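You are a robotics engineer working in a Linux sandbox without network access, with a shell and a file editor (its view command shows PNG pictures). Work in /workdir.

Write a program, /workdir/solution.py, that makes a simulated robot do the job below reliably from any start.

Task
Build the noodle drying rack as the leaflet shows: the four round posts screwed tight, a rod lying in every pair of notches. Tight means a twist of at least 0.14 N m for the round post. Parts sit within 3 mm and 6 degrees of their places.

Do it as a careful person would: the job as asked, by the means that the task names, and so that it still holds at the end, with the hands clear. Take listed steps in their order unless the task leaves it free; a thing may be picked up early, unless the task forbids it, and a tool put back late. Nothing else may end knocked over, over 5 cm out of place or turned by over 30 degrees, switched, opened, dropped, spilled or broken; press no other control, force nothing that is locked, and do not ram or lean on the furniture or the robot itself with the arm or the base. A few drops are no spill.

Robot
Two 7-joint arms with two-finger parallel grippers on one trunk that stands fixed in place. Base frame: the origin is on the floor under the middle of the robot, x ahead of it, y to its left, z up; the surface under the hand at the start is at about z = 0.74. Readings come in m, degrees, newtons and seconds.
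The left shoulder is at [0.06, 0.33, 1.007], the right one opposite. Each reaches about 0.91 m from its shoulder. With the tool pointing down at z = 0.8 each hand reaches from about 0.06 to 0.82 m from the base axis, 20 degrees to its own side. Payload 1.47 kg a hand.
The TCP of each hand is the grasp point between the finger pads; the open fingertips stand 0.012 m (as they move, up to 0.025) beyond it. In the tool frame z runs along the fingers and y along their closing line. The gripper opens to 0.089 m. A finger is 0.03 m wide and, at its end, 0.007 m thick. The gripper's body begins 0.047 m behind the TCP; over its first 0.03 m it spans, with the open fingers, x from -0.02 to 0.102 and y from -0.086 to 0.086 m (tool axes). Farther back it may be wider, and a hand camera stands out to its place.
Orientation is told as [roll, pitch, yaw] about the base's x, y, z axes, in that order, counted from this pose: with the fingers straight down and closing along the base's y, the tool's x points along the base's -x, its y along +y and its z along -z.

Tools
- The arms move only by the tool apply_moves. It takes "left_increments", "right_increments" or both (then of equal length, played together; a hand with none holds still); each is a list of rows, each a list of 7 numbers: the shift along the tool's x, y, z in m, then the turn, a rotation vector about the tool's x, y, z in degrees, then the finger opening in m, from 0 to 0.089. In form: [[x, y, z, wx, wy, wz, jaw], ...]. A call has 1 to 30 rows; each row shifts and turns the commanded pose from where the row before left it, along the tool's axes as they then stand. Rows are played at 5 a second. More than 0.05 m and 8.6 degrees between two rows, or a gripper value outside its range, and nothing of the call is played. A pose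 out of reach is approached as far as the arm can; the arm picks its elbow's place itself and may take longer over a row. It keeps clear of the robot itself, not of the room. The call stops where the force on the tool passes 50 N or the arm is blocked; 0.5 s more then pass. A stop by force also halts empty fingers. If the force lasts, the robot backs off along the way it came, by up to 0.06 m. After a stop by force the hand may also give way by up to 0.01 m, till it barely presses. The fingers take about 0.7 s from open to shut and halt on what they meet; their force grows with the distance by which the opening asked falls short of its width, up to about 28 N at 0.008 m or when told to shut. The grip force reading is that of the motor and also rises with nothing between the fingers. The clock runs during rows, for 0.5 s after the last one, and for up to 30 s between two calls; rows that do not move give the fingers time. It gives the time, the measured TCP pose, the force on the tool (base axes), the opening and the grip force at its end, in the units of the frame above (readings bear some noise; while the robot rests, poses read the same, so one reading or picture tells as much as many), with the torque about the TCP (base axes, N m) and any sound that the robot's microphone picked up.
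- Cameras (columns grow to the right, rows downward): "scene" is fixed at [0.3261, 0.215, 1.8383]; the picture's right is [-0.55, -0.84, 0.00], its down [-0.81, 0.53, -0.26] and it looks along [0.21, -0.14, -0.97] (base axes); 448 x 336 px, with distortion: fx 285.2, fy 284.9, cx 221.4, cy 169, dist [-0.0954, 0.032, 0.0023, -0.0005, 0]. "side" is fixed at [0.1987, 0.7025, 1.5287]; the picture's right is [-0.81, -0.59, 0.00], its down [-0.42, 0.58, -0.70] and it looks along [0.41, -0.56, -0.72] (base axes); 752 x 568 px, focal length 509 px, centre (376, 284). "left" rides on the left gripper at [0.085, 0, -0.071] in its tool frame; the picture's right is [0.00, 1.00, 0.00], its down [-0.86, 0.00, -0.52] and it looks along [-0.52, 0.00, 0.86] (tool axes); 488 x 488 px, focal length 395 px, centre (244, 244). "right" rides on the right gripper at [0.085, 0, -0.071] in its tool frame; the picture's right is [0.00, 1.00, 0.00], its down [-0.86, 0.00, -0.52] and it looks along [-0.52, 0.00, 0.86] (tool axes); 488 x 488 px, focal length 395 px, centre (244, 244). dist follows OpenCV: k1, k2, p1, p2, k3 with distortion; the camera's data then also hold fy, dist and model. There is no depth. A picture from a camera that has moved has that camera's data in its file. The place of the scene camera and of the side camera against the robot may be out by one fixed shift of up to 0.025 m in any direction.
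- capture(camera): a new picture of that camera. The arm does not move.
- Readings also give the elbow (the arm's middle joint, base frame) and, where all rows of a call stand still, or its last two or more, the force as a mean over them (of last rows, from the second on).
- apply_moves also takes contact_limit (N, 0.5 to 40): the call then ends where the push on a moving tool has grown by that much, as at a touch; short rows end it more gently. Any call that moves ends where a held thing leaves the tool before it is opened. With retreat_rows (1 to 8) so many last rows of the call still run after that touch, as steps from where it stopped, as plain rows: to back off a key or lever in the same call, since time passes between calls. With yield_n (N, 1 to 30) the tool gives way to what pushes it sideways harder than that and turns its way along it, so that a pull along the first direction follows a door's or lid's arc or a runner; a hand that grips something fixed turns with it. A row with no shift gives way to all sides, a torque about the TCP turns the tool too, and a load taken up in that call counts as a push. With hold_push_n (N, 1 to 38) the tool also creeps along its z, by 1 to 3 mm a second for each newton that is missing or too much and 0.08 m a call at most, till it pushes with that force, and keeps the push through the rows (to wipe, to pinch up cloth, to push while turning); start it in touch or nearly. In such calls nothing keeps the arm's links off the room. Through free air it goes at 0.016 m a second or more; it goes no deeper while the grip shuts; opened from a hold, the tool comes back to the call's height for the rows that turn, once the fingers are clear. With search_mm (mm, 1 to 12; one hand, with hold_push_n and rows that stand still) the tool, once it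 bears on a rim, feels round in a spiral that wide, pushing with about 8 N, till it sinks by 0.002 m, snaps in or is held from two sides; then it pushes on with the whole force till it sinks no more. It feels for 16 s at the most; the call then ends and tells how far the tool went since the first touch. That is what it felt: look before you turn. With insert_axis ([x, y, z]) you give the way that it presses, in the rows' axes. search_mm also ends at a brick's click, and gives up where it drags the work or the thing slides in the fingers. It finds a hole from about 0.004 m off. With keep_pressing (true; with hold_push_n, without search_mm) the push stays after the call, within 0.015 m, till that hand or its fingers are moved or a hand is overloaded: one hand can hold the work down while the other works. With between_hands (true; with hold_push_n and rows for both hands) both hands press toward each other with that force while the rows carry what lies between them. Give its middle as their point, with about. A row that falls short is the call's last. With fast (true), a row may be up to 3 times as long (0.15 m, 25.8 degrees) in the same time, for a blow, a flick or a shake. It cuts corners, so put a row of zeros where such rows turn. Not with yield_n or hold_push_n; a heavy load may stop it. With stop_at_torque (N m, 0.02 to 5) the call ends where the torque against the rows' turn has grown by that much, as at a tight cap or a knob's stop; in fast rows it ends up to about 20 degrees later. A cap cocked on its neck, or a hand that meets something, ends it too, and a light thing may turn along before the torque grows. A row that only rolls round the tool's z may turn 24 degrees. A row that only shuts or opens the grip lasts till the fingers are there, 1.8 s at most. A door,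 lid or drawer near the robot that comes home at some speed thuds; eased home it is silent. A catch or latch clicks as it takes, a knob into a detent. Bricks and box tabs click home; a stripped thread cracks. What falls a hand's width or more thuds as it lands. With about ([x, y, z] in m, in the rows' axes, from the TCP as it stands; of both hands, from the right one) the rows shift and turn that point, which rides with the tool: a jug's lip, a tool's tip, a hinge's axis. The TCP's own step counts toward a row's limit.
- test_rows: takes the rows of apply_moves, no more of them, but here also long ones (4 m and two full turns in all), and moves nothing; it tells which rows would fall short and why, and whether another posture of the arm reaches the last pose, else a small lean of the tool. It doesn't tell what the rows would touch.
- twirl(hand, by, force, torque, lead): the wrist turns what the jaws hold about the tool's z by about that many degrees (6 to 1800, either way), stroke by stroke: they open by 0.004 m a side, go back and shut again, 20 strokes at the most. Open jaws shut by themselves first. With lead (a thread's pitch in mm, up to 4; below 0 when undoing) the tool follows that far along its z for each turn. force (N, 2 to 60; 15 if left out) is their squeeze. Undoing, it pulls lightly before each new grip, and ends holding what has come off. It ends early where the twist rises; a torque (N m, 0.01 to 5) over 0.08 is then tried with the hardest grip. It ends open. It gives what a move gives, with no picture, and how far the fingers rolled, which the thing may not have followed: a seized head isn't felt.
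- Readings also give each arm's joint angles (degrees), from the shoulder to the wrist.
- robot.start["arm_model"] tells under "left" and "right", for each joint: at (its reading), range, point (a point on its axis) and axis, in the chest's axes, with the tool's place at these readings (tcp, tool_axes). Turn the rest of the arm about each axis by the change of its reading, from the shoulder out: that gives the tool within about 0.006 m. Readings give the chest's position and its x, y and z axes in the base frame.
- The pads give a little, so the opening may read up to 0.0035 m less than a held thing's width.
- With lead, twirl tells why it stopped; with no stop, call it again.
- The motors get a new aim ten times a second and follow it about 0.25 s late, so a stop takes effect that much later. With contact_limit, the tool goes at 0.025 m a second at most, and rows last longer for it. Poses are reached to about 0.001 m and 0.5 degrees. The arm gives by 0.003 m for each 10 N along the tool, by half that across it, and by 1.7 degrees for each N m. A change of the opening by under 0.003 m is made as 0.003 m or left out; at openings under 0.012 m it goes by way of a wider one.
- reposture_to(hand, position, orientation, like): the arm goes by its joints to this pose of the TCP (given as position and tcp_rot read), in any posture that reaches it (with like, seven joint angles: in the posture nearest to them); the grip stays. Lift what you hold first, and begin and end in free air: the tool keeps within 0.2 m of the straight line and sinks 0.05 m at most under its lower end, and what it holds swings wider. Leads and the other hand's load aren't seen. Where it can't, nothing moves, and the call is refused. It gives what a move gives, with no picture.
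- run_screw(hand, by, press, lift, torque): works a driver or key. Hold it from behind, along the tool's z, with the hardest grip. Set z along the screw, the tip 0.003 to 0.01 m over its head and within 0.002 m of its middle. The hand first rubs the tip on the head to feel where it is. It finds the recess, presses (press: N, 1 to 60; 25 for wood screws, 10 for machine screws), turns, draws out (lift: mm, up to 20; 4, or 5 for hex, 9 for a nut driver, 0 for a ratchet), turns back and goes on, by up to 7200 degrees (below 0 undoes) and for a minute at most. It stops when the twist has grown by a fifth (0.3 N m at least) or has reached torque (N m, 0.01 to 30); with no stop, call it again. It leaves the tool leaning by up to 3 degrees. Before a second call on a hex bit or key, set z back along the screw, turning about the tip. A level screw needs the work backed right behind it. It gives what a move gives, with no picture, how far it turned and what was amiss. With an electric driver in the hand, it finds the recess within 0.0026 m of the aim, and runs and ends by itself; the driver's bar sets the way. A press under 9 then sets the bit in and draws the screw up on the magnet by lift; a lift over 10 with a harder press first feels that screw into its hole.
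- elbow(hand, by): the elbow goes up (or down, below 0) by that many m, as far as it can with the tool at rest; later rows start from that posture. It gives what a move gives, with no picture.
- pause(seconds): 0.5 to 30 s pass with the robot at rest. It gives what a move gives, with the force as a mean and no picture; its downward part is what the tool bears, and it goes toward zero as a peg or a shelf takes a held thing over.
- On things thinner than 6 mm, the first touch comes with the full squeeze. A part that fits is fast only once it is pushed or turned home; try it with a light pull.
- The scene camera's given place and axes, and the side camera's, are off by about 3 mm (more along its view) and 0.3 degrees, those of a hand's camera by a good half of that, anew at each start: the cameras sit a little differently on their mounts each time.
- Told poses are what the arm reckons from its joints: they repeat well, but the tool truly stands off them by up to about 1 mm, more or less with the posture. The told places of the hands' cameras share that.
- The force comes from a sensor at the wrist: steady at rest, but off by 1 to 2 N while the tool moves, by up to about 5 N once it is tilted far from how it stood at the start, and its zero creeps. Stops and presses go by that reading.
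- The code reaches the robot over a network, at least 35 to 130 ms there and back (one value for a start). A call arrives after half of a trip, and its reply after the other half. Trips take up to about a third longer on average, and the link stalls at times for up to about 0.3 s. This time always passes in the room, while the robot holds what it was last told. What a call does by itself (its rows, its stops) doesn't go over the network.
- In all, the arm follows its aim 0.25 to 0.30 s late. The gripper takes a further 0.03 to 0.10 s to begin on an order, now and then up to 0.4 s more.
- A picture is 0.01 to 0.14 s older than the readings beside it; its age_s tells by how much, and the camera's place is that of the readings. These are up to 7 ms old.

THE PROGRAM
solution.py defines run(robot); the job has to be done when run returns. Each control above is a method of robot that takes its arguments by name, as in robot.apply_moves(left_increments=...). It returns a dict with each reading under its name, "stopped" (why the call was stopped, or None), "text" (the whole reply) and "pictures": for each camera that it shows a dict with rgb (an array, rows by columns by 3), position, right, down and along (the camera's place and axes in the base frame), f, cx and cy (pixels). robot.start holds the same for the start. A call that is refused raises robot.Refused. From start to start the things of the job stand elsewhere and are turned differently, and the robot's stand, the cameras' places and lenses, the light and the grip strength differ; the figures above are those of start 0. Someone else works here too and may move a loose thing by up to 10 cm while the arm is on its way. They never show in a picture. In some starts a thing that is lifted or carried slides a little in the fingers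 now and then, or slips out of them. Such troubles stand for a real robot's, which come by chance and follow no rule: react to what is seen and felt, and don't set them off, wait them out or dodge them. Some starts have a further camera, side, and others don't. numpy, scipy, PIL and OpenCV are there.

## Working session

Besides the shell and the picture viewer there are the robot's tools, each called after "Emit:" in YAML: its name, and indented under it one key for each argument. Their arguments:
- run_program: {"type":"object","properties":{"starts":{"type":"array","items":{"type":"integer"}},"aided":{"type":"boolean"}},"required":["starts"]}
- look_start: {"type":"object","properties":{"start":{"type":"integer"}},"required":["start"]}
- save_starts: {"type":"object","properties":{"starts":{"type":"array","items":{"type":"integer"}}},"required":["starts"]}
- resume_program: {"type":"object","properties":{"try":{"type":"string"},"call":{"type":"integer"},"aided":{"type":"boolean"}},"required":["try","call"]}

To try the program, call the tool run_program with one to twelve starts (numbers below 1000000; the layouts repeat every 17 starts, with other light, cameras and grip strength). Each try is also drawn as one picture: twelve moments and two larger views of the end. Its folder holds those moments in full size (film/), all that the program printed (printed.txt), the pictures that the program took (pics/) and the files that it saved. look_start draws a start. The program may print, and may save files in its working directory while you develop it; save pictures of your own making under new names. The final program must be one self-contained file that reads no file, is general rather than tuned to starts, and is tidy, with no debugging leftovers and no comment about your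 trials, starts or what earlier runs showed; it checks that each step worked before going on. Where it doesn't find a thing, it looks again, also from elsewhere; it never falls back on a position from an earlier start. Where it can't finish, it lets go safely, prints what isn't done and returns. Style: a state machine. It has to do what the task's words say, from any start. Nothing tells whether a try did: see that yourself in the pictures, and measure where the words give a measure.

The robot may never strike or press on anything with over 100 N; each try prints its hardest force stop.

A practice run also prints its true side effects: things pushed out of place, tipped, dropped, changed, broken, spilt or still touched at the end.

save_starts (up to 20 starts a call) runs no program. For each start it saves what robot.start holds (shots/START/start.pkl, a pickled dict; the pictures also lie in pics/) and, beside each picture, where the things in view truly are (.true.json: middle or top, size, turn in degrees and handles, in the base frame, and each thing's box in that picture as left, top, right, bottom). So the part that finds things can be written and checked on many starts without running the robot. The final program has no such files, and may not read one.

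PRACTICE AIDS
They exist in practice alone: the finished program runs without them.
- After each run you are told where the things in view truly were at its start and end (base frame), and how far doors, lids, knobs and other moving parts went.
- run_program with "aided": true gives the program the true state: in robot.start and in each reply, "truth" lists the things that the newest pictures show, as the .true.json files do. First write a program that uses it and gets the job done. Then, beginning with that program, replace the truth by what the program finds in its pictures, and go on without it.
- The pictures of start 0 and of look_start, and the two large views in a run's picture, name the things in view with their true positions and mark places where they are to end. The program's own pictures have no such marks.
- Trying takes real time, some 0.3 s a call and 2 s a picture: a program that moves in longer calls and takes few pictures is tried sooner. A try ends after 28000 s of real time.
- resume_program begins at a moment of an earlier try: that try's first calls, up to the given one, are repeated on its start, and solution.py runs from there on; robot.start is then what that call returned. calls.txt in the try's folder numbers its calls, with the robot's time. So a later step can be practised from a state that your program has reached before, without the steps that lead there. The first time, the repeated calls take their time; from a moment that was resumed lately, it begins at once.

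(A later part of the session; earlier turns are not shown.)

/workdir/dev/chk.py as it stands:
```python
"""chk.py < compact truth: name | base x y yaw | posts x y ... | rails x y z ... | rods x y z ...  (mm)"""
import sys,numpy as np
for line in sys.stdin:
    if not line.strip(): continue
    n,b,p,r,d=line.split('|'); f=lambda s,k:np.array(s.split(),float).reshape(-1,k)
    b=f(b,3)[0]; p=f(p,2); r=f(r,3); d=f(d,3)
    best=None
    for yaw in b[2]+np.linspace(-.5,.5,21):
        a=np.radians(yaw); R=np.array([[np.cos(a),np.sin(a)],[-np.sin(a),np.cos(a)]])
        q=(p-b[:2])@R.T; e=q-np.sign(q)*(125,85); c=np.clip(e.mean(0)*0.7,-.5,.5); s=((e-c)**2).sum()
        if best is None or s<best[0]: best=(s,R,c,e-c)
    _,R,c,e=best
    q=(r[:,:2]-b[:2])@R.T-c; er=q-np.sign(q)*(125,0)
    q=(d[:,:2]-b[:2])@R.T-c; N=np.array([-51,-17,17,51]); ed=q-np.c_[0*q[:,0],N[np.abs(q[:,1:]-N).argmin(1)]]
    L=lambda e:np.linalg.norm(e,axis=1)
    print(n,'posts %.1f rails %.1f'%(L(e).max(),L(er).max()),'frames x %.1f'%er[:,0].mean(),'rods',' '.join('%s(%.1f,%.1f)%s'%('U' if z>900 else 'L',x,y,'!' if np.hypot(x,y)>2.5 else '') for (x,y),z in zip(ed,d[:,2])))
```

```bash
cd /workdir; rm -rf dev/src_043; cp -r src dev/src_043; python3 dev/chk.py <<'EOF'
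165|630 -16 -96|727 100 558 117 701 -149 533 -132|644 108 873 618 -141 873 644 109 984 618 -140 984|581 -11 994 614 -14 994 648 -17 994 681 -20 994 581 -10 883 614 -15 883 648 -18 883
166|519 71 -91|605 195 435 197 602 -55 432 -53|521 195 873 518 -54 873 521 196 984 518 -54 984|469 71 994 503 70 994 537 70 994 571 69 994 470 73 883 503 71 883 537 72 883
167|653 34 -81|717 170 549 144 756 -76 588 -103|633 157 984 673 -90 984 633 158 873 673 -90 873|603 26 994 637 31 994 669 36 994 703 41 994 603 27 883 637 31 883 670 37 883
168|635 -10 -90|719 115 720 -135 550 115 550 -135|635 116 873 636 -135 873 636 115 984 636 -136 984|584 -9 994 618 -9 994 652 -10 994 686 -9 994 585 -11 883 619 -10 883 653 -10 883
169|617 -70 160|763 -32 706 -192 527 51 471 -109|735 -111 873 499 -28 873 735 -111 984 499 -28 984|633 -21 994 621 -52 994 610 -85 994 599 -116 994 634 -22 883 622 -53 883 610 -85 883
170|558 48 -99|661 158 493 184 623 -89 456 -63|578 171 873 540 -77 873 578 171 984 540 -77 984|509 55 994 543 50 994 577 46 994 610 40 994 510 55 883 542 50 883 609 40 883
171|651 -55 157|800 -26 733 -182 569 72 503 -84|537 -5 873 767 -104 984 767 -103 873 537 -6 984|671 -7 994 658 -38 994 646 -70 994 632 -102 994 672 -7 883 659 -38 883 645 -69 883
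172|604 -79 165|747 -29 704 -193 505 34 462 -130|725 -110 873 483 -47 873 483 -48 984 725 -112 984|618 -31 994 609 -63 994 600 -96 994 592 -129 994 617 -30 883 609 -62 883 601 -95 883
173|578 -20 -91|665 104 661 -146 495 106 492 -144|577 -146 984 581 104 873 577 -147 873 581 104 984|529 -19 994 563 -19 994 596 -20 994 629 -20 994 529 -19 883 562 -20 883 596 -20 883
174|572 63 -13|713 118 675 -48 469 173 432 7|694 36 873 451 91 873 694 35 984 450 90 984|584 112 994 578 79 994 569 46 994 562 12 994 583 113 883 576 79 883 569 47 883
175|548 -49 -95|643 68 474 82 622 -181 452 -167|538 -174 873 559 76 984 538 -173 984 559 75 873|599 -54 883 498 -44 994 532 -47 994 565 -51 994 599 -53 994 498 -45 883 566 -50 883
176|594 92 -85|668 224 690 -25 498 209 521 -40|584 216 873 583 216 984 605 -33 984 606 -33 873|543 88 994 576 91 994 611 95 994 645 98 994 545 88 883 578 90 883 611 93 883
EOF
```

```text
165 posts 0.8 rails 1.7 frames x -0.1 rods U(-0.0,1.9) U(-0.4,1.1) U(-0.8,1.2) U(-1.2,0.3) L(-1.0,1.8) L(0.6,1.2) L(0.2,1.3)
166 posts 0.2 rails 1.3 frames x 0.2 rods U(0.6,1.4) U(1.2,1.4) U(0.8,1.4) U(1.4,1.4) L(-1.4,2.3)! L(0.2,1.4) L(-1.2,1.3)
167 posts 0.6 rails 0.9 frames x 0.1 rods U(-0.0,0.7) U(0.3,1.1) U(0.4,-0.5) U(0.8,-0.1) L(-1.0,0.9) L(0.3,1.1) L(-0.4,0.6)
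168 posts 0.6 rails 1.4 frames x 0.0 rods U(-1.1,0.2) U(-1.0,0.2) U(0.0,0.2) U(-0.9,0.2) L(0.9,1.2) L(-0.0,1.2) L(0.0,1.2)
169 posts 0.6 rails 1.1 frames x 0.1 rods U(1.2,-0.9) U(2.2,-1.7)! U(1.5,-0.9) U(1.6,-2.0)! L(-0.1,-0.3) L(0.9,-1.1) L(1.5,-0.9)
170 posts 0.8 rails 1.3 frames x 0.5 rods U(0.2,1.3) U(-0.0,1.6) U(-1.2,1.9) U(-0.3,1.4) L(0.0,2.3) L(0.1,0.7) L(-0.1,0.4)
171 posts 0.6 rails 1.4 frames x -0.6 rods U(0.6,-0.9) U(0.4,-1.3) U(-1.1,-1.2) U(-0.8,-0.2) L(-0.4,-1.3) L(-0.5,-1.7) L(0.2,-1.7)
172 posts 0.5 rails 1.2 frames x 0.4 rods U(-1.0,0.8) U(-0.4,0.0) U(0.0,0.2) U(-0.6,0.2) L(0.2,0.1) L(-0.1,-1.0) L(-0.7,-1.0)
173 posts 0.5 rails 2.1 frames x 1.2 rods U(-0.4,1.8) U(-0.8,1.8) U(-0.2,0.8) U(-0.7,-0.2) L(-0.4,1.8) L(0.2,0.8) L(-0.2,0.8)
174 posts 0.6 rails 1.1 frames x -0.0 rods U(0.6,-0.3) U(2.1,0.2) U(0.6,0.1) U(1.3,-0.6) L(-0.6,0.5) L(0.1,-0.2) L(0.4,1.0)
175 posts 0.6 rails 1.2 frames x -0.4 rods L(0.3,0.4) U(-1.1,0.9) U(-1.0,1.0) U(0.2,0.3) U(-0.7,0.3) L(-0.1,1.0) L(-0.9,1.2)
176 posts 0.4 rails 1.2 frames x 0.5 rods U(-0.6,-0.3) U(-0.6,-1.2) U(-1.5,0.0) U(-1.4,0.2) L(-0.4,1.7) L(0.5,0.7) L(0.5,-0.2)
```

```bash
cd /workdir; for s in 170 171 167 168 169 173; do echo == $s; grep "PRINT" runs/043_start$s/log.txt | cut -c1-130; done
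```

```text
== 170
  93   217.4 PRINT step 2, square post at [-0.125, -0.085, 0.0] on the base: it does not go in
  99   243.4 PRINT step 2, square post at [-0.125, -0.085, 0.0] on the base: it does not go in
 156   368.0 PRINT a rail is not where it was seen
 201   442.4 PRINT stopped while trying to bring it over its place and look at both: stopped in row 5 (left hand): the held thing 
 202   443.4 PRINT a rail slipped out of the fingers
 746  1567.0 PRINT stopped while trying to bring it over its place and look at both: stopped in row 8 (right hand): the held thing
 747  1568.0 PRINT a rail slipped out of the fingers
 916  1883.5 PRINT the rack is built
== 171
 119   247.3 PRINT step 2, square post at [-0.125, 0.085, 0.0] on the base: it does not go in
 124   256.3 PRINT step 2, square post at [-0.125, 0.085, 0.0] on the base: it does not go in
 168   331.7 PRINT stopped while trying to lay it on a bare spot instead: stopped in row 5 (right hand): the held thing left the t
 169   332.8 PRINT a rail slipped out of the fingers
 217   406.4 PRINT stopped while trying to lay it on a bare spot instead: stopped in row 8 (right hand): the held thing left the t
 218   407.4 PRINT a rail slipped out of the fingers
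 372   706.8 PRINT stopped while trying to bring it over its place and look at both: stopped in row 15 (left hand): the held thing
 373   707.9 PRINT a rod slipped out of the fingers
 755  1496.1 PRINT stopped while trying to bring it over its place and look at both: stopped in row 21 (right hand): the held thin
 756  1497.2 PRINT a round post slipped out of the fingers
 999  1956.6 PRINT stopped while trying to take the part: stopped in row 3 (right hand): the held thing left the tool; the command
1000  1957.6 PRINT a rail slipped out of the fingers
1164  2254.4 PRINT the rack is built
== 167
 162   349.6 PRINT stopped while trying to take the part: the fingers met something on the way down
 971  1977.0 PRINT the rack is built
== 168
 176   386.0 PRINT stopped while trying to sweep the part away from a ledge: the fingers met something on the way down
 274   564.3 PRINT a rod is not where it was seen
 991  1958.8 PRINT the rack is built
== 169
 690  1411.9 PRINT step 6, rail at [0.125, 0.0, 0.206] on the base: it does not go in
1055  1953.7 PRINT the rack is built
== 173
 844  1682.4 PRINT step 7, rod at [0.0, 0.051, 0.228] on the base: not seated
 931  1817.4 PRINT the rack is built
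```

```bash
cd /workdir; dev/lg 043_start170 78 108 190; echo; dev/lg 043_start171 104 134 190
```

```text
 78 190.9 r 13 p [0.4932 0.1848 0.8588] [-0.2 -0.9 -98.8] F [0.2 -0.3 0.3] T [-0.05 0.02 0.01] w 0.022 j [ 25 47 -14] cl8.0 TOUCH 13
 79 192.3 r 3 p [0.4933 0.1857 0.8589] [-0.2 -0.9 -98.8] F [0.2 -0.1 -0.1] T [0.01 0.04 0.01] w 0.0367 j [ 26 47 -14] 
 80 193.7 r 4 p [0.4923 0.1856 0.8889] [-0.2 -0.8 -98.8] F [0.1 0.3 0.0] T [-0.04 0.02 0.0] w 0.0367 j [ 26 47 -15] 
 81 195.2 r 4 p [0.4924 0.1861 0.9336] [-0.2 -0.8 -98.8] F [0.3 0.1 -0.4] T [-0.02 0.05 0.0] w 0.0367 j [ 29 47 -17] 
 81 195.2 CHECK right step 2 square post at [0.125 0.085 0.0]
 82 195.2 fit square post 1 views 1 score 0.61 90 at [0.4929 0.1841 0.8245] d [-0. 0.1 -0. ] [-0. 0.2 0. ]
 82 195.2 CHOOSE right step 2 square post at [0.125 0.085 0.0]
 83 195.2 APPROACH right step 2 square post at [-0.125 -0.085 0.0]
 83 195.2 plan right [ 0.6426 -0.3098 0.8214] cost 3.4 lean [ 0.0082 -0.1407] [-0.4879 0.0742] grip [0.0007 0. 0.093 ] CARRY
 84 200.0 r 15 p [0.6426 -0.3086 0.9258] [0.1 0.0 -176.8] F [0.1 0.2 -0.2] T [-0.02 0.01 0.0] w 0.0367 j [-28 37 11] 
 85 200.0 fit square post 1 views 1 score 0.75 101 at [ 0.6426 -0.3098 0.8214] d [-0.1 -0.4 -0.6] [-0.2 0.3 -3. ]
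 85 200.0 GRASP right step 2 square post at [-0.125 -0.085 0.0]
 86 205.4 r 19 p [0.642 -0.311 0.8546] [0.1 -0.1 -179.5] F [0.2 0.3 -0.1] T [-0.05 0.04 0.0] w 0.0367 j [-26 34 15] cl4.0 
 87 205.4 fit square post 1 views 1 score 0.78 95 at [ 0.6425 -0.3102 0.8207] d [-0.9 0.1 -0.3] [ 0.1 -0.3 -0.2]
 88 206.4 r 1 p [0.6424 -0.3099 0.8548] [0.1 -0.1 -179.5] F [0.2 0.2 -0.1] T [-0.03 0.03 0.0] w 0.0367 j [-26 34 15] 
 89 207.7 r 1 p [0.6424 -0.3099 0.8547] [0.1 -0.1 -179.5] F [0.2 0.4 -0.1] T [-0.04 0.04 0.0] w 0.022 j [-26 34 15] 
 90 208.9 r 3 p [0.6418 -0.3103 0.8897] [0.1 -0.1 -179.5] F [0.1 0.1 -0.7] T [-0.03 0.02 0.0] w 0.022 j [-27 35 14] 
 90 208.9 CARRY right step 2 square post at [-0.125 -0.085 0.0]
 91 213.0 r 17 p [0.6192 -0.1284 0.9074] [0.2 -0.6 171.9] F [0.1 0.2 -0.4] T [-0.04 0.03 0.01] w 0.022 j [-10 38 41] 
 92 213.0 fit base 3 views 1 score 0.69 106 at [ 0.6234 -0.0887 0.766 ] d [-0.2 0.2 -0.1] [0. 0. 0.3]
 92 213.0 fit square post 1 views 1 score 0.51 63 at [ 0.619 -0.1284 0.8934] d [-1.8 0.7 1.2] [ 0.4 -0.1 0. ]
 92 213.0 fit square post 1 views 1 score 0.50 74 at [ 0.619 -0.1284 0.8934] d [-2.4 0.8 -2.6] [0.4 0.1 0. ]
 92 213.0 fit square post 1 views 1 score 0.53 75 at [ 0.619 -0.1284 0.8934] d [-4.6 1. -5.8] [ 0.1 -3.8 0.1]
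 92 213.0 fit square post 1 views 1 score 0.55 73 at [ 0.619 -0.1284 0.8934] d [-5.6 1.1 -4.3] [1.2 3.6 0.1]
 92 213.0 fit square post 1 views 1 score 0.49 74 at [ 0.619 -0.1284 0.8934] d [-2.5 0.8 -2.1] [-0.8 -8.4 0. ]
 92 213.0 fit square post 1 views 1 score 0.43 85 at [ 0.619 -0.1284 0.8934] d [ 8.1 -2.8 -1.4] [0.1 0.1 0.1]
 92 213.0 fit square post 1 views 1 score 0.40 71 at [ 0.619 -0.1284 0.8934] d [ 1.5 -0.2 2.3] [ -0.8 -11.5 -0. ]
 92 213.0 fit square post 1 views 1 score 0.33 78 at [ 0.619 -0.1284 0.8934] d [ 5.7 -2.2 -0.5] [0.7 1.8 0.1]
 92 213.0 fit square post 1 views 1 score 0.27 60 at [ 0.619 -0.1284 0.8934] d [ 0.6 -0.7 1.2] [-1.5 -7.9 0.1]
 92 213.0 SEAT right step 2 square post at [-0.125 -0.085 0.0]
 93 217.4 r 18 p [0.6262 -0.089 0.8902] [0.1 -0.6 171.9] F [0.5 0.6 0.6] T [-0.02 0.03 0.01] w 0.022 j [-3 36 44] cl8.0 TOUCH 18
 93 217.4 PRINT step 2 square post at [-0.125 -0.085 0.0]: it does not go in
 94 218.6 r 3 p [0.6258 -0.0886 0.9241] [0.3 -0.6 171.8] F [0.0 0.3 -0.6] T [-0.04 0.01 0.0] w 0.022 j [-3 36 44] 
 94 218.6 CARRY right step 2 square post at [-0.125 -0.085 0.0]
 95 220.4 r 5 p [0.6619 -0.0537 0.9062] [0.5 -0.7 171.8] F [0.3 0.3 -0.5] T [-0.03 0.05 0.0] w 0.022 j [ 6 33 44] 
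 96 220.4 fit base 3 views 1 score 0.60 118 at [ 0.6234 -0.0887 0.766 ] d [-0.2 -0.1 -0.1] [ 0. 0. -0.]
 96 220.4 fit square post 1 views 1 score 0.56 63 at [ 0.6617 -0.0538 0.8922] d [-0.4 -0.4 0.1] [-0.4 0.3 -0.1]
 96 220.4 fit square post 1 views 1 score 0.69 79 at [ 0.6617 -0.0538 0.8922] d [ -0.9 -0.4 -14.1] [-0.5 -0.2 -0. ]
 96 220.4 fit square post 1 views 1 score 0.55 72 at [ 0.6617 -0.0538 0.8922] d [-3.8 0.1 -4.8] [-1.1 -4.4 -0. ]
 96 220.4 SEAT right step 2 square post at [-0.125 -0.085 0.0]
 97 224.1 r 14 p [0.6269 -0.0896 0.8954] [0.1 -0.7 171.8] F [0.0 0.0 -0.3] T [0.0 0.01 0.0] w 0.022 j [-2 35 44] cl8.0 
 98 226.2 r 13 p [0.627 -0.0889 0.8899] [0.2 -0.7 171.8] F [0.0 -0.1 0.5] T [-0.04 0.09 0.01] w 0.022 j [-3 36 44] cl8.0 TOUCH 7
 99 243.4 r 5 p [0.6273 -0.0891 0.8869] [0.2 -0.6 170.6] F [-1.5 -1.9 8.0] T [-0.2 0.21 0.0] w 0.022 j [-2 34 45] {'hold_push_n': 8.0 'search_mm': 4} ['the right tool went since the first to
 99 243.4 PRINT step 2 square post at [-0.125 -0.085 0.0]: it does not go in
 100 244.7 r 3 p [0.6257 -0.0883 0.9166] [0.0 -0.7 171.7] F [0.3 0.2 -0.6] T [-0.03 0.05 0.0] w 0.022 j [-2 35 43] 
 101 245.5 r 1 p [0.6278 -0.0885 0.9215] [0.1 -0.7 170.7] F [0.0 0.2 -0.6] T [-0.02 0.01 0.0] w 0.022 j [-2 35 44] 
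 101 245.5 CARRY right step 2 square post at [-0.125 -0.085 0.0]
 102 247.1 r 5 p [0.622 -0.1288 0.925] [0.0 -0.8 171.7] F [0.0 0.2 -0.5] T [-0.02 0.02 0.01] w 0.022 j [-7 35 39] 
 103 247.1 fit base 3 views 1 score 0.71 110 at [ 0.6234 -0.0887 0.766 ] d [-0.3 -0.1 -0.1] [0. 0. 0.2]
 103 247.1 fit square post 1 views 1 score 0.70 79 at [ 0.6218 -0.1288 0.911 ] d [-1.3 0.1 1. ] [-0.5 -0.5 -0.1]
 103 247.1 fit square post 1 views 1 score 0.71 79 at [ 0.6218 -0.1288 0.911 ] d [-1.8 0.2 4.5] [-0.6 -0.7 -0.1]
 103 247.1 fit square post 1 views 1 score 0.73 79 at [ 0.6218 -0.1288 0.911 ] d [-2.4 0.2 3.9] [-0.6 -0.9 -0. ]
 103 247.1 SEAT right step 2 square post at [-0.125 -0.085 0.0]
 104 251.6 r 18 p [0.6286 -0.0898 0.8944] [-0.5 -1.4 171.6] F [0.3 0.1 -0.4] T [-0.02 0.05 0.01] w 0.022 j [-2 33 43] cl8.0 
 105 254.0 r 13 p [0.6279 -0.0891 0.8853] [-0.4 -2.0 172.1] F [-0.2 -0.1 -0.7] T [-0.06 0.1 0.0] w 0.022 j [-1 33 42] cl8.0 TOUCH 9
 106 272.0 r 5 p [0.6279 -0.0895 0.8699] [-0.6 -1.2 173.1] F [-1.6 -1.0 8.0] T [-0.12 0.23 -0.02] w 0.022 j [-1 31 41] {'hold_push_n': 8.0 'search_mm': 4} ['the right tool went since the fir
 107 273.4 r 3 p [0.6262 -0.0893 0.8644] [-0.6 -1.8 172.6] F [0.4 -0.2 0.0] T [0.03 0.06 0.0] w 0.0367 j [-1 31 42] 
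 108 275.1 r 5 p [0.6282 -0.0902 0.8999] [-0.6 -1.2 173.1] F [0.3 0.3 -0.3] T [-0.04 0.06 0.0] w 0.0367 j [-1 32 40] 

 104 219.6 r 13 p [0.7301 -0.1805 0.8609] [-0.1 14.8 157.1] F [-0.2 -0.9 0.8] T [0.08 0.04 0.02] w 0.022 j [19 -5 43] cl8.0 TOUCH 13
 105 221.0 r 3 p [0.7302 -0.1805 0.861] [-0.1 14.8 157.1] F [0.0 -0.5 0.5] T [0.08 0.02 0.01] w 0.0369 j [19 -5 43] 
 106 222.5 r 4 p [0.7231 -0.1777 0.8902] [-0.2 14.9 157.1] F [-0.1 -0.8 0.1] T [0.12 -0.01 0.02] w 0.0369 j [19 -5 43] 
 107 223.9 r 4 p [0.7223 -0.1775 0.9347] [-0.2 14.8 157.1] F [0.0 -0.5 0.4] T [0.08 0.01 0.0] w 0.0369 j [19 -5 42] 
 107 223.9 CHECK right step 2 square post at [0.125 -0.085 0.0]
 108 223.9 fit square post 1 views 1 score 0.76 90 at [ 0.7337 -0.1826 0.8245] d [-0.8 1.4 -0.2] [0.1 0.2 0.3]
 108 223.9 CHOOSE right step 2 square post at [0.125 -0.085 0.0]
 109 223.9 APPROACH right step 2 square post at [-0.125 0.085 0.0]
 109 223.9 plan right [ 0.7937 -0.4103 0.8211] cost 5.4 lean [14.9564 1.2388] [ 5.7759 13.594 ] grip [-0.0201 0. 0.0904] CARRY
 110 226.5 r 7 p [0.7886 -0.4108 0.9245] [0.4 15.2 -173.9] F [-0.2 -0.7 0.1] T [0.1 -0.01 0.01] w 0.0369 j [ -9 3 -14] 
 111 226.5 fit square post 1 views 1 score 0.81 95 at [ 0.7937 -0.4103 0.8211] d [-0.5 0.3 -0.4] [ 0.1 0.1 -5. ]
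 111 226.5 GRASP right step 2 square post at [-0.125 0.085 0.0]
 112 231.2 r 19 p [0.7896 -0.4101 0.8547] [0.3 15.2 -178.1] F [0.1 -0.7 0.3] T [0.1 0.03 0.02] w 0.0369 j [-8 2 -9] cl4.0 
 113 231.2 fit square post 1 views 1 score 0.82 99 at [ 0.7932 -0.4099 0.8207] d [ 0.1 0.3 -0. ] [ 0.2 -0.1 -1.3]
 114 232.5 r 1 p [0.7896 -0.4098 0.8546] [0.3 15.2 -178.1] F [0.0 -0.5 0.4] T [0.1 0.03 0.01] w 0.022 j [-8 2 -9] 
 115 233.9 r 3 p [0.789 -0.41 0.8895] [0.3 15.2 -178.1] F [0.1 -0.8 -0.1] T [0.11 0.02 0.02] w 0.022 j [-8 2 -9] 
 115 233.9 CARRY right step 2 square post at [-0.125 0.085 0.0]
 116 238.8 r 20 p [0.6952 -0.1692 1.007] [0.3 12.3 -143.9] F [0.3 -1.2 -0.2] T [0.17 0.05 0.02] w 0.022 j [ 4 12 -22] 
 117 243.2 r 19 p [0.6049 0.0544 0.9078] [0.0 15.0 -111.1] F [0.2 -0.8 0.1] T [0.1 0.04 0.01] w 0.022 j [ 16 22 -34] 
 118 243.2 fit base 3 views 1 score 0.79 121 at [0.57 0.0716 0.766 ] d [ 0.2 0.2 -0.1] [ 0. 0. -0.1]
 118 243.2 fit square post 1 views 1 score 0.42 65 at [0.6062 0.0578 0.8943] d [ 0.4 0.3 -0.1] [0.3 0.9 0.1]
 118 243.2 fit square post 1 views 1 score 0.44 65 at [0.6062 0.0578 0.8943] d [0.4 0. 2.8] [0.6 0.8 0.1]
 118 243.2 fit square post 1 views 1 score 0.43 72 at [0.6062 0.0578 0.8943] d [-0.4 -0.8 -5.5] [ 3. -0.7 0.1]
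 118 243.2 fit square post 1 views 1 score 0.38 68 at [0.6062 0.0578 0.8943] d [-0.8 -2.1 -1.2] [-3.6 1.8 0.1]
 118 243.2 fit square post 1 views 1 score 0.51 63 at [0.6062 0.0578 0.8943] d [ 0.8 1.2 -0.5] [ 6.9 -1.5 0. ]
 118 243.2 fit square post 1 views 1 score 0.26 66 at [0.6062 0.0578 0.8943] d [-0.1 -2.3 2.8] [-0.3 -0.1 -0.1]
 118 243.2 fit square post 1 views 1 score 0.27 63 at [0.6062 0.0578 0.8943] d [ 0.4 -0.6 -2.6] [ 7.3 -3. 0. ]
 118 243.2 fit square post 1 views 1 score 0.28 67 at [0.6062 0.0578 0.8943] d [ 0. -1.9 2.5] [-8.5 3.1 -0.1]
 118 243.2 fit square post 1 views 1 score 0.48 15 at [0.6062 0.0578 0.8943] d [-0.6 -1. 0.9] [-1.8 0.6 0.1]
 118 243.2 SEAT right step 2 square post at [-0.125 0.085 0.0]
 119 247.3 r 15 p [0.569 0.0684 0.8914] [1.1 15.2 -111.3] F [0.9 -0.3 1.5] T [0.06 0.0 0.01] w 0.022 j [ 18 22 -29] cl8.0 TOUCH 15
 119 247.3 PRINT step 2 square post at [-0.125 0.085 0.0]: it does not go in
 120 248.6 r 3 p [0.5678 0.0678 0.9257] [1.0 15.1 -111.4] F [0.5 -0.6 0.0] T [0.07 0.08 0.02] w 0.022 j [ 18 22 -30] 
 120 248.6 CARRY right step 2 square post at [-0.125 0.085 0.0]
 121 250.4 r 5 p [0.5312 0.0826 0.9071] [0.9 15.0 -111.4] F [0.2 -0.5 0.5] T [0.05 0.04 0.01] w 0.022 j [ 20 23 -26] 
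 122 250.4 fit base 3 views 1 score 0.77 108 at [0.57 0.0716 0.766 ] d [-0. 0.3 -0.1] [ 0. 0. -0.2]
 122 250.4 fit square post 1 views 1 score 0.47 64 at [0.5327 0.0859 0.8936] d [-0.4 -1.1 0.6] [-0.1 -0.4 -0.1]
 122 250.4 fit square post 1 views 1 score 0.51 68 at [0.5327 0.0859 0.8936] d [-0.7 -1.9 -5.6] [ 1.9 -1.2 -0. ]
 122 250.4 fit square post 1 views 1 score 0.56 70 at [0.5327 0.0859 0.8936] d [-1.2 -2.8 -6.1] [ 2.5 -1.6 0. ]
 122 250.4 fit square post 1 views 1 score 0.37 66 at [0.5327 0.0859 0.8936] d [-2.5 -5.3 0.5] [-3. 0.4 -0.2]
 122 250.4 fit square post 1 views 1 score 0.54 62 at [0.5327 0.0859 0.8936] d [-0.1 -0.1 -1.6] [ 6.4 -3. 0.1]
 122 250.4 fit square post 1 views 1 score 0.38 69 at [0.5327 0.0859 0.8936] d [-3.5 -8.4 -3.3] [-8.5 2.9 -0.2]
 122 250.4 fit square post 1 views 1 score 0.48 61 at [0.5327 0.0859 0.8936] d [0.4 1. 1.2] [10.2 -4.1 0.2]
 122 250.4 fit square post 1 views 1 score 0.21 68 at [0.5327 0.0859 0.8936] d [-1.4 -2.3 -0.5] [-4.4 1.9 0. ]
 122 250.4 fit square post 1 views 1 score 0.45 15 at [0.5327 0.0859 0.8936] d [-1.1 -2.9 -0.7] [-2.2 0.9 -0. ]
 122 250.4 SEAT right step 2 square post at [-0.125 0.085 0.0]
 123 254.6 r 16 p [0.57 0.0721 0.8911] [0.8 12.0 -111.8] F [-0.1 -1.2 3.9] T [-0.03 0.07 0.01] w 0.022 j [ 20 21 -27] cl8.0 
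 124 256.3 r 14 p [0.5703 0.0729 0.8905] [0.9 12.5 -111.7] F [0.1 -0.6 1.1] T [0.1 0.03 0.01] w 0.022 j [ 20 21 -27] cl8.0 TOUCH 6
 124 256.3 PRINT step 2 square post at [-0.125 0.085 0.0]: it does not go in
 125 257.8 r 3 p [0.5693 0.0722 0.9251] [0.4 12.0 -111.8] F [0.3 -1.0 -0.1] T [0.14 0.04 0.01] w 0.022 j [ 20 21 -27] 
 125 257.8 CARRY right step 2 square post at [-0.125 0.085 0.0]
 126 259.4 r 5 p [0.6067 0.0566 0.9174] [0.0 12.0 -111.4] F [0.3 -0.7 0.2] T [0.09 0.05 0.02] w 0.022 j [ 18 20 -31] 
 127 259.4 fit base 3 views 1 score 0.79 121 at [0.57 0.0716 0.766 ] d [-0.1 0. -0.1] [ 0. 0. -0.1]
 127 259.4 fit square post 1 views 1 score 0.54 70 at [0.6078 0.0593 0.9037] d [-0.1 -0.5 -0. ] [-1.2 0.7 0. ]
 127 259.4 fit square post 1 views 1 score 0.54 71 at [0.6078 0.0593 0.9037] d [-0.7 -1.9 2. ] [-0.7 0.5 0.1]
 127 259.4 fit square post 1 views 1 score 0.61 71 at [0.6078 0.0593 0.9037] d [0.6 1.1 0.1] [-2.8 1.4 0. ]
 127 259.4 fit square post 1 views 1 score 0.40 69 at [0.6078 0.0593 0.9037] d [-1.5 -3.9 4.9] [-7.1 2.9 0. ]
 127 259.4 fit square post 1 views 1 score 0.84 70 at [0.6078 0.0593 0.9037] d [ 0.9 1.9 -6.2] [ 3.6 -1. 0.1]
 127 259.4 SEAT right step 2 square post at [-0.125 0.085 0.0]
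 128 263.7 r 16 p [0.5678 0.0674 0.8979] [0.9 17.3 -111.3] F [0.4 -0.8 0.0] T [0.1 0.07 0.02] w 0.022 j [ 16 23 -31] cl8.0 
 129 267.0 r 13 p [0.5679 0.0675 0.8769] [0.8 17.2 -111.3] F [-1.7 -2.4 6.3] T [0.01 0.23 0.02] w 0.022 j [ 17 22 -31] cl8.0 
 130 268.9 r 3 p [0.568 0.0674 0.8727] [0.8 17.3 -111.3] F [0.4 -0.7 0.3] T [0.08 0.06 0.02] w 0.0369 j [ 17 22 -31] 
 131 270.3 r 4 p [0.5639 0.059 0.9012] [0.8 17.3 -111.3] F [0.4 -0.8 0.3] T [0.1 0.06 0.02] w 0.0369 j [ 15 23 -32] 
 132 271.8 r 4 p [0.5635 0.0593 0.9463] [0.9 17.4 -111.3] F [0.2 -0.7 0.3] T [0.08 0.03 0.01] w 0.0369 j [ 15 24 -32] 
 132 271.8 CHECK right step 2 square post at [-0.125 0.085 0.0]
 133 271.8 fit square post 1 views 1 score 0.77 91 at [0.57 0.0716 0.8245] d [-0.3 -0.2 -0.3] [-0.3 -0. -0.1]
 133 271.8 CHOOSE right step 2 square post at [-0.125 0.085 0.0]
 134 271.8 APPROACH right step 2 square post at [-0.125 -0.085 0.0]
 134 271.8 plan right [ 0.794 -0.4702 0.8205] cost 5.9 lean [14.9931 -0.5569] [ 5.7455 13.5224] grip [-0.02 0. 0.0904] CARRY
```

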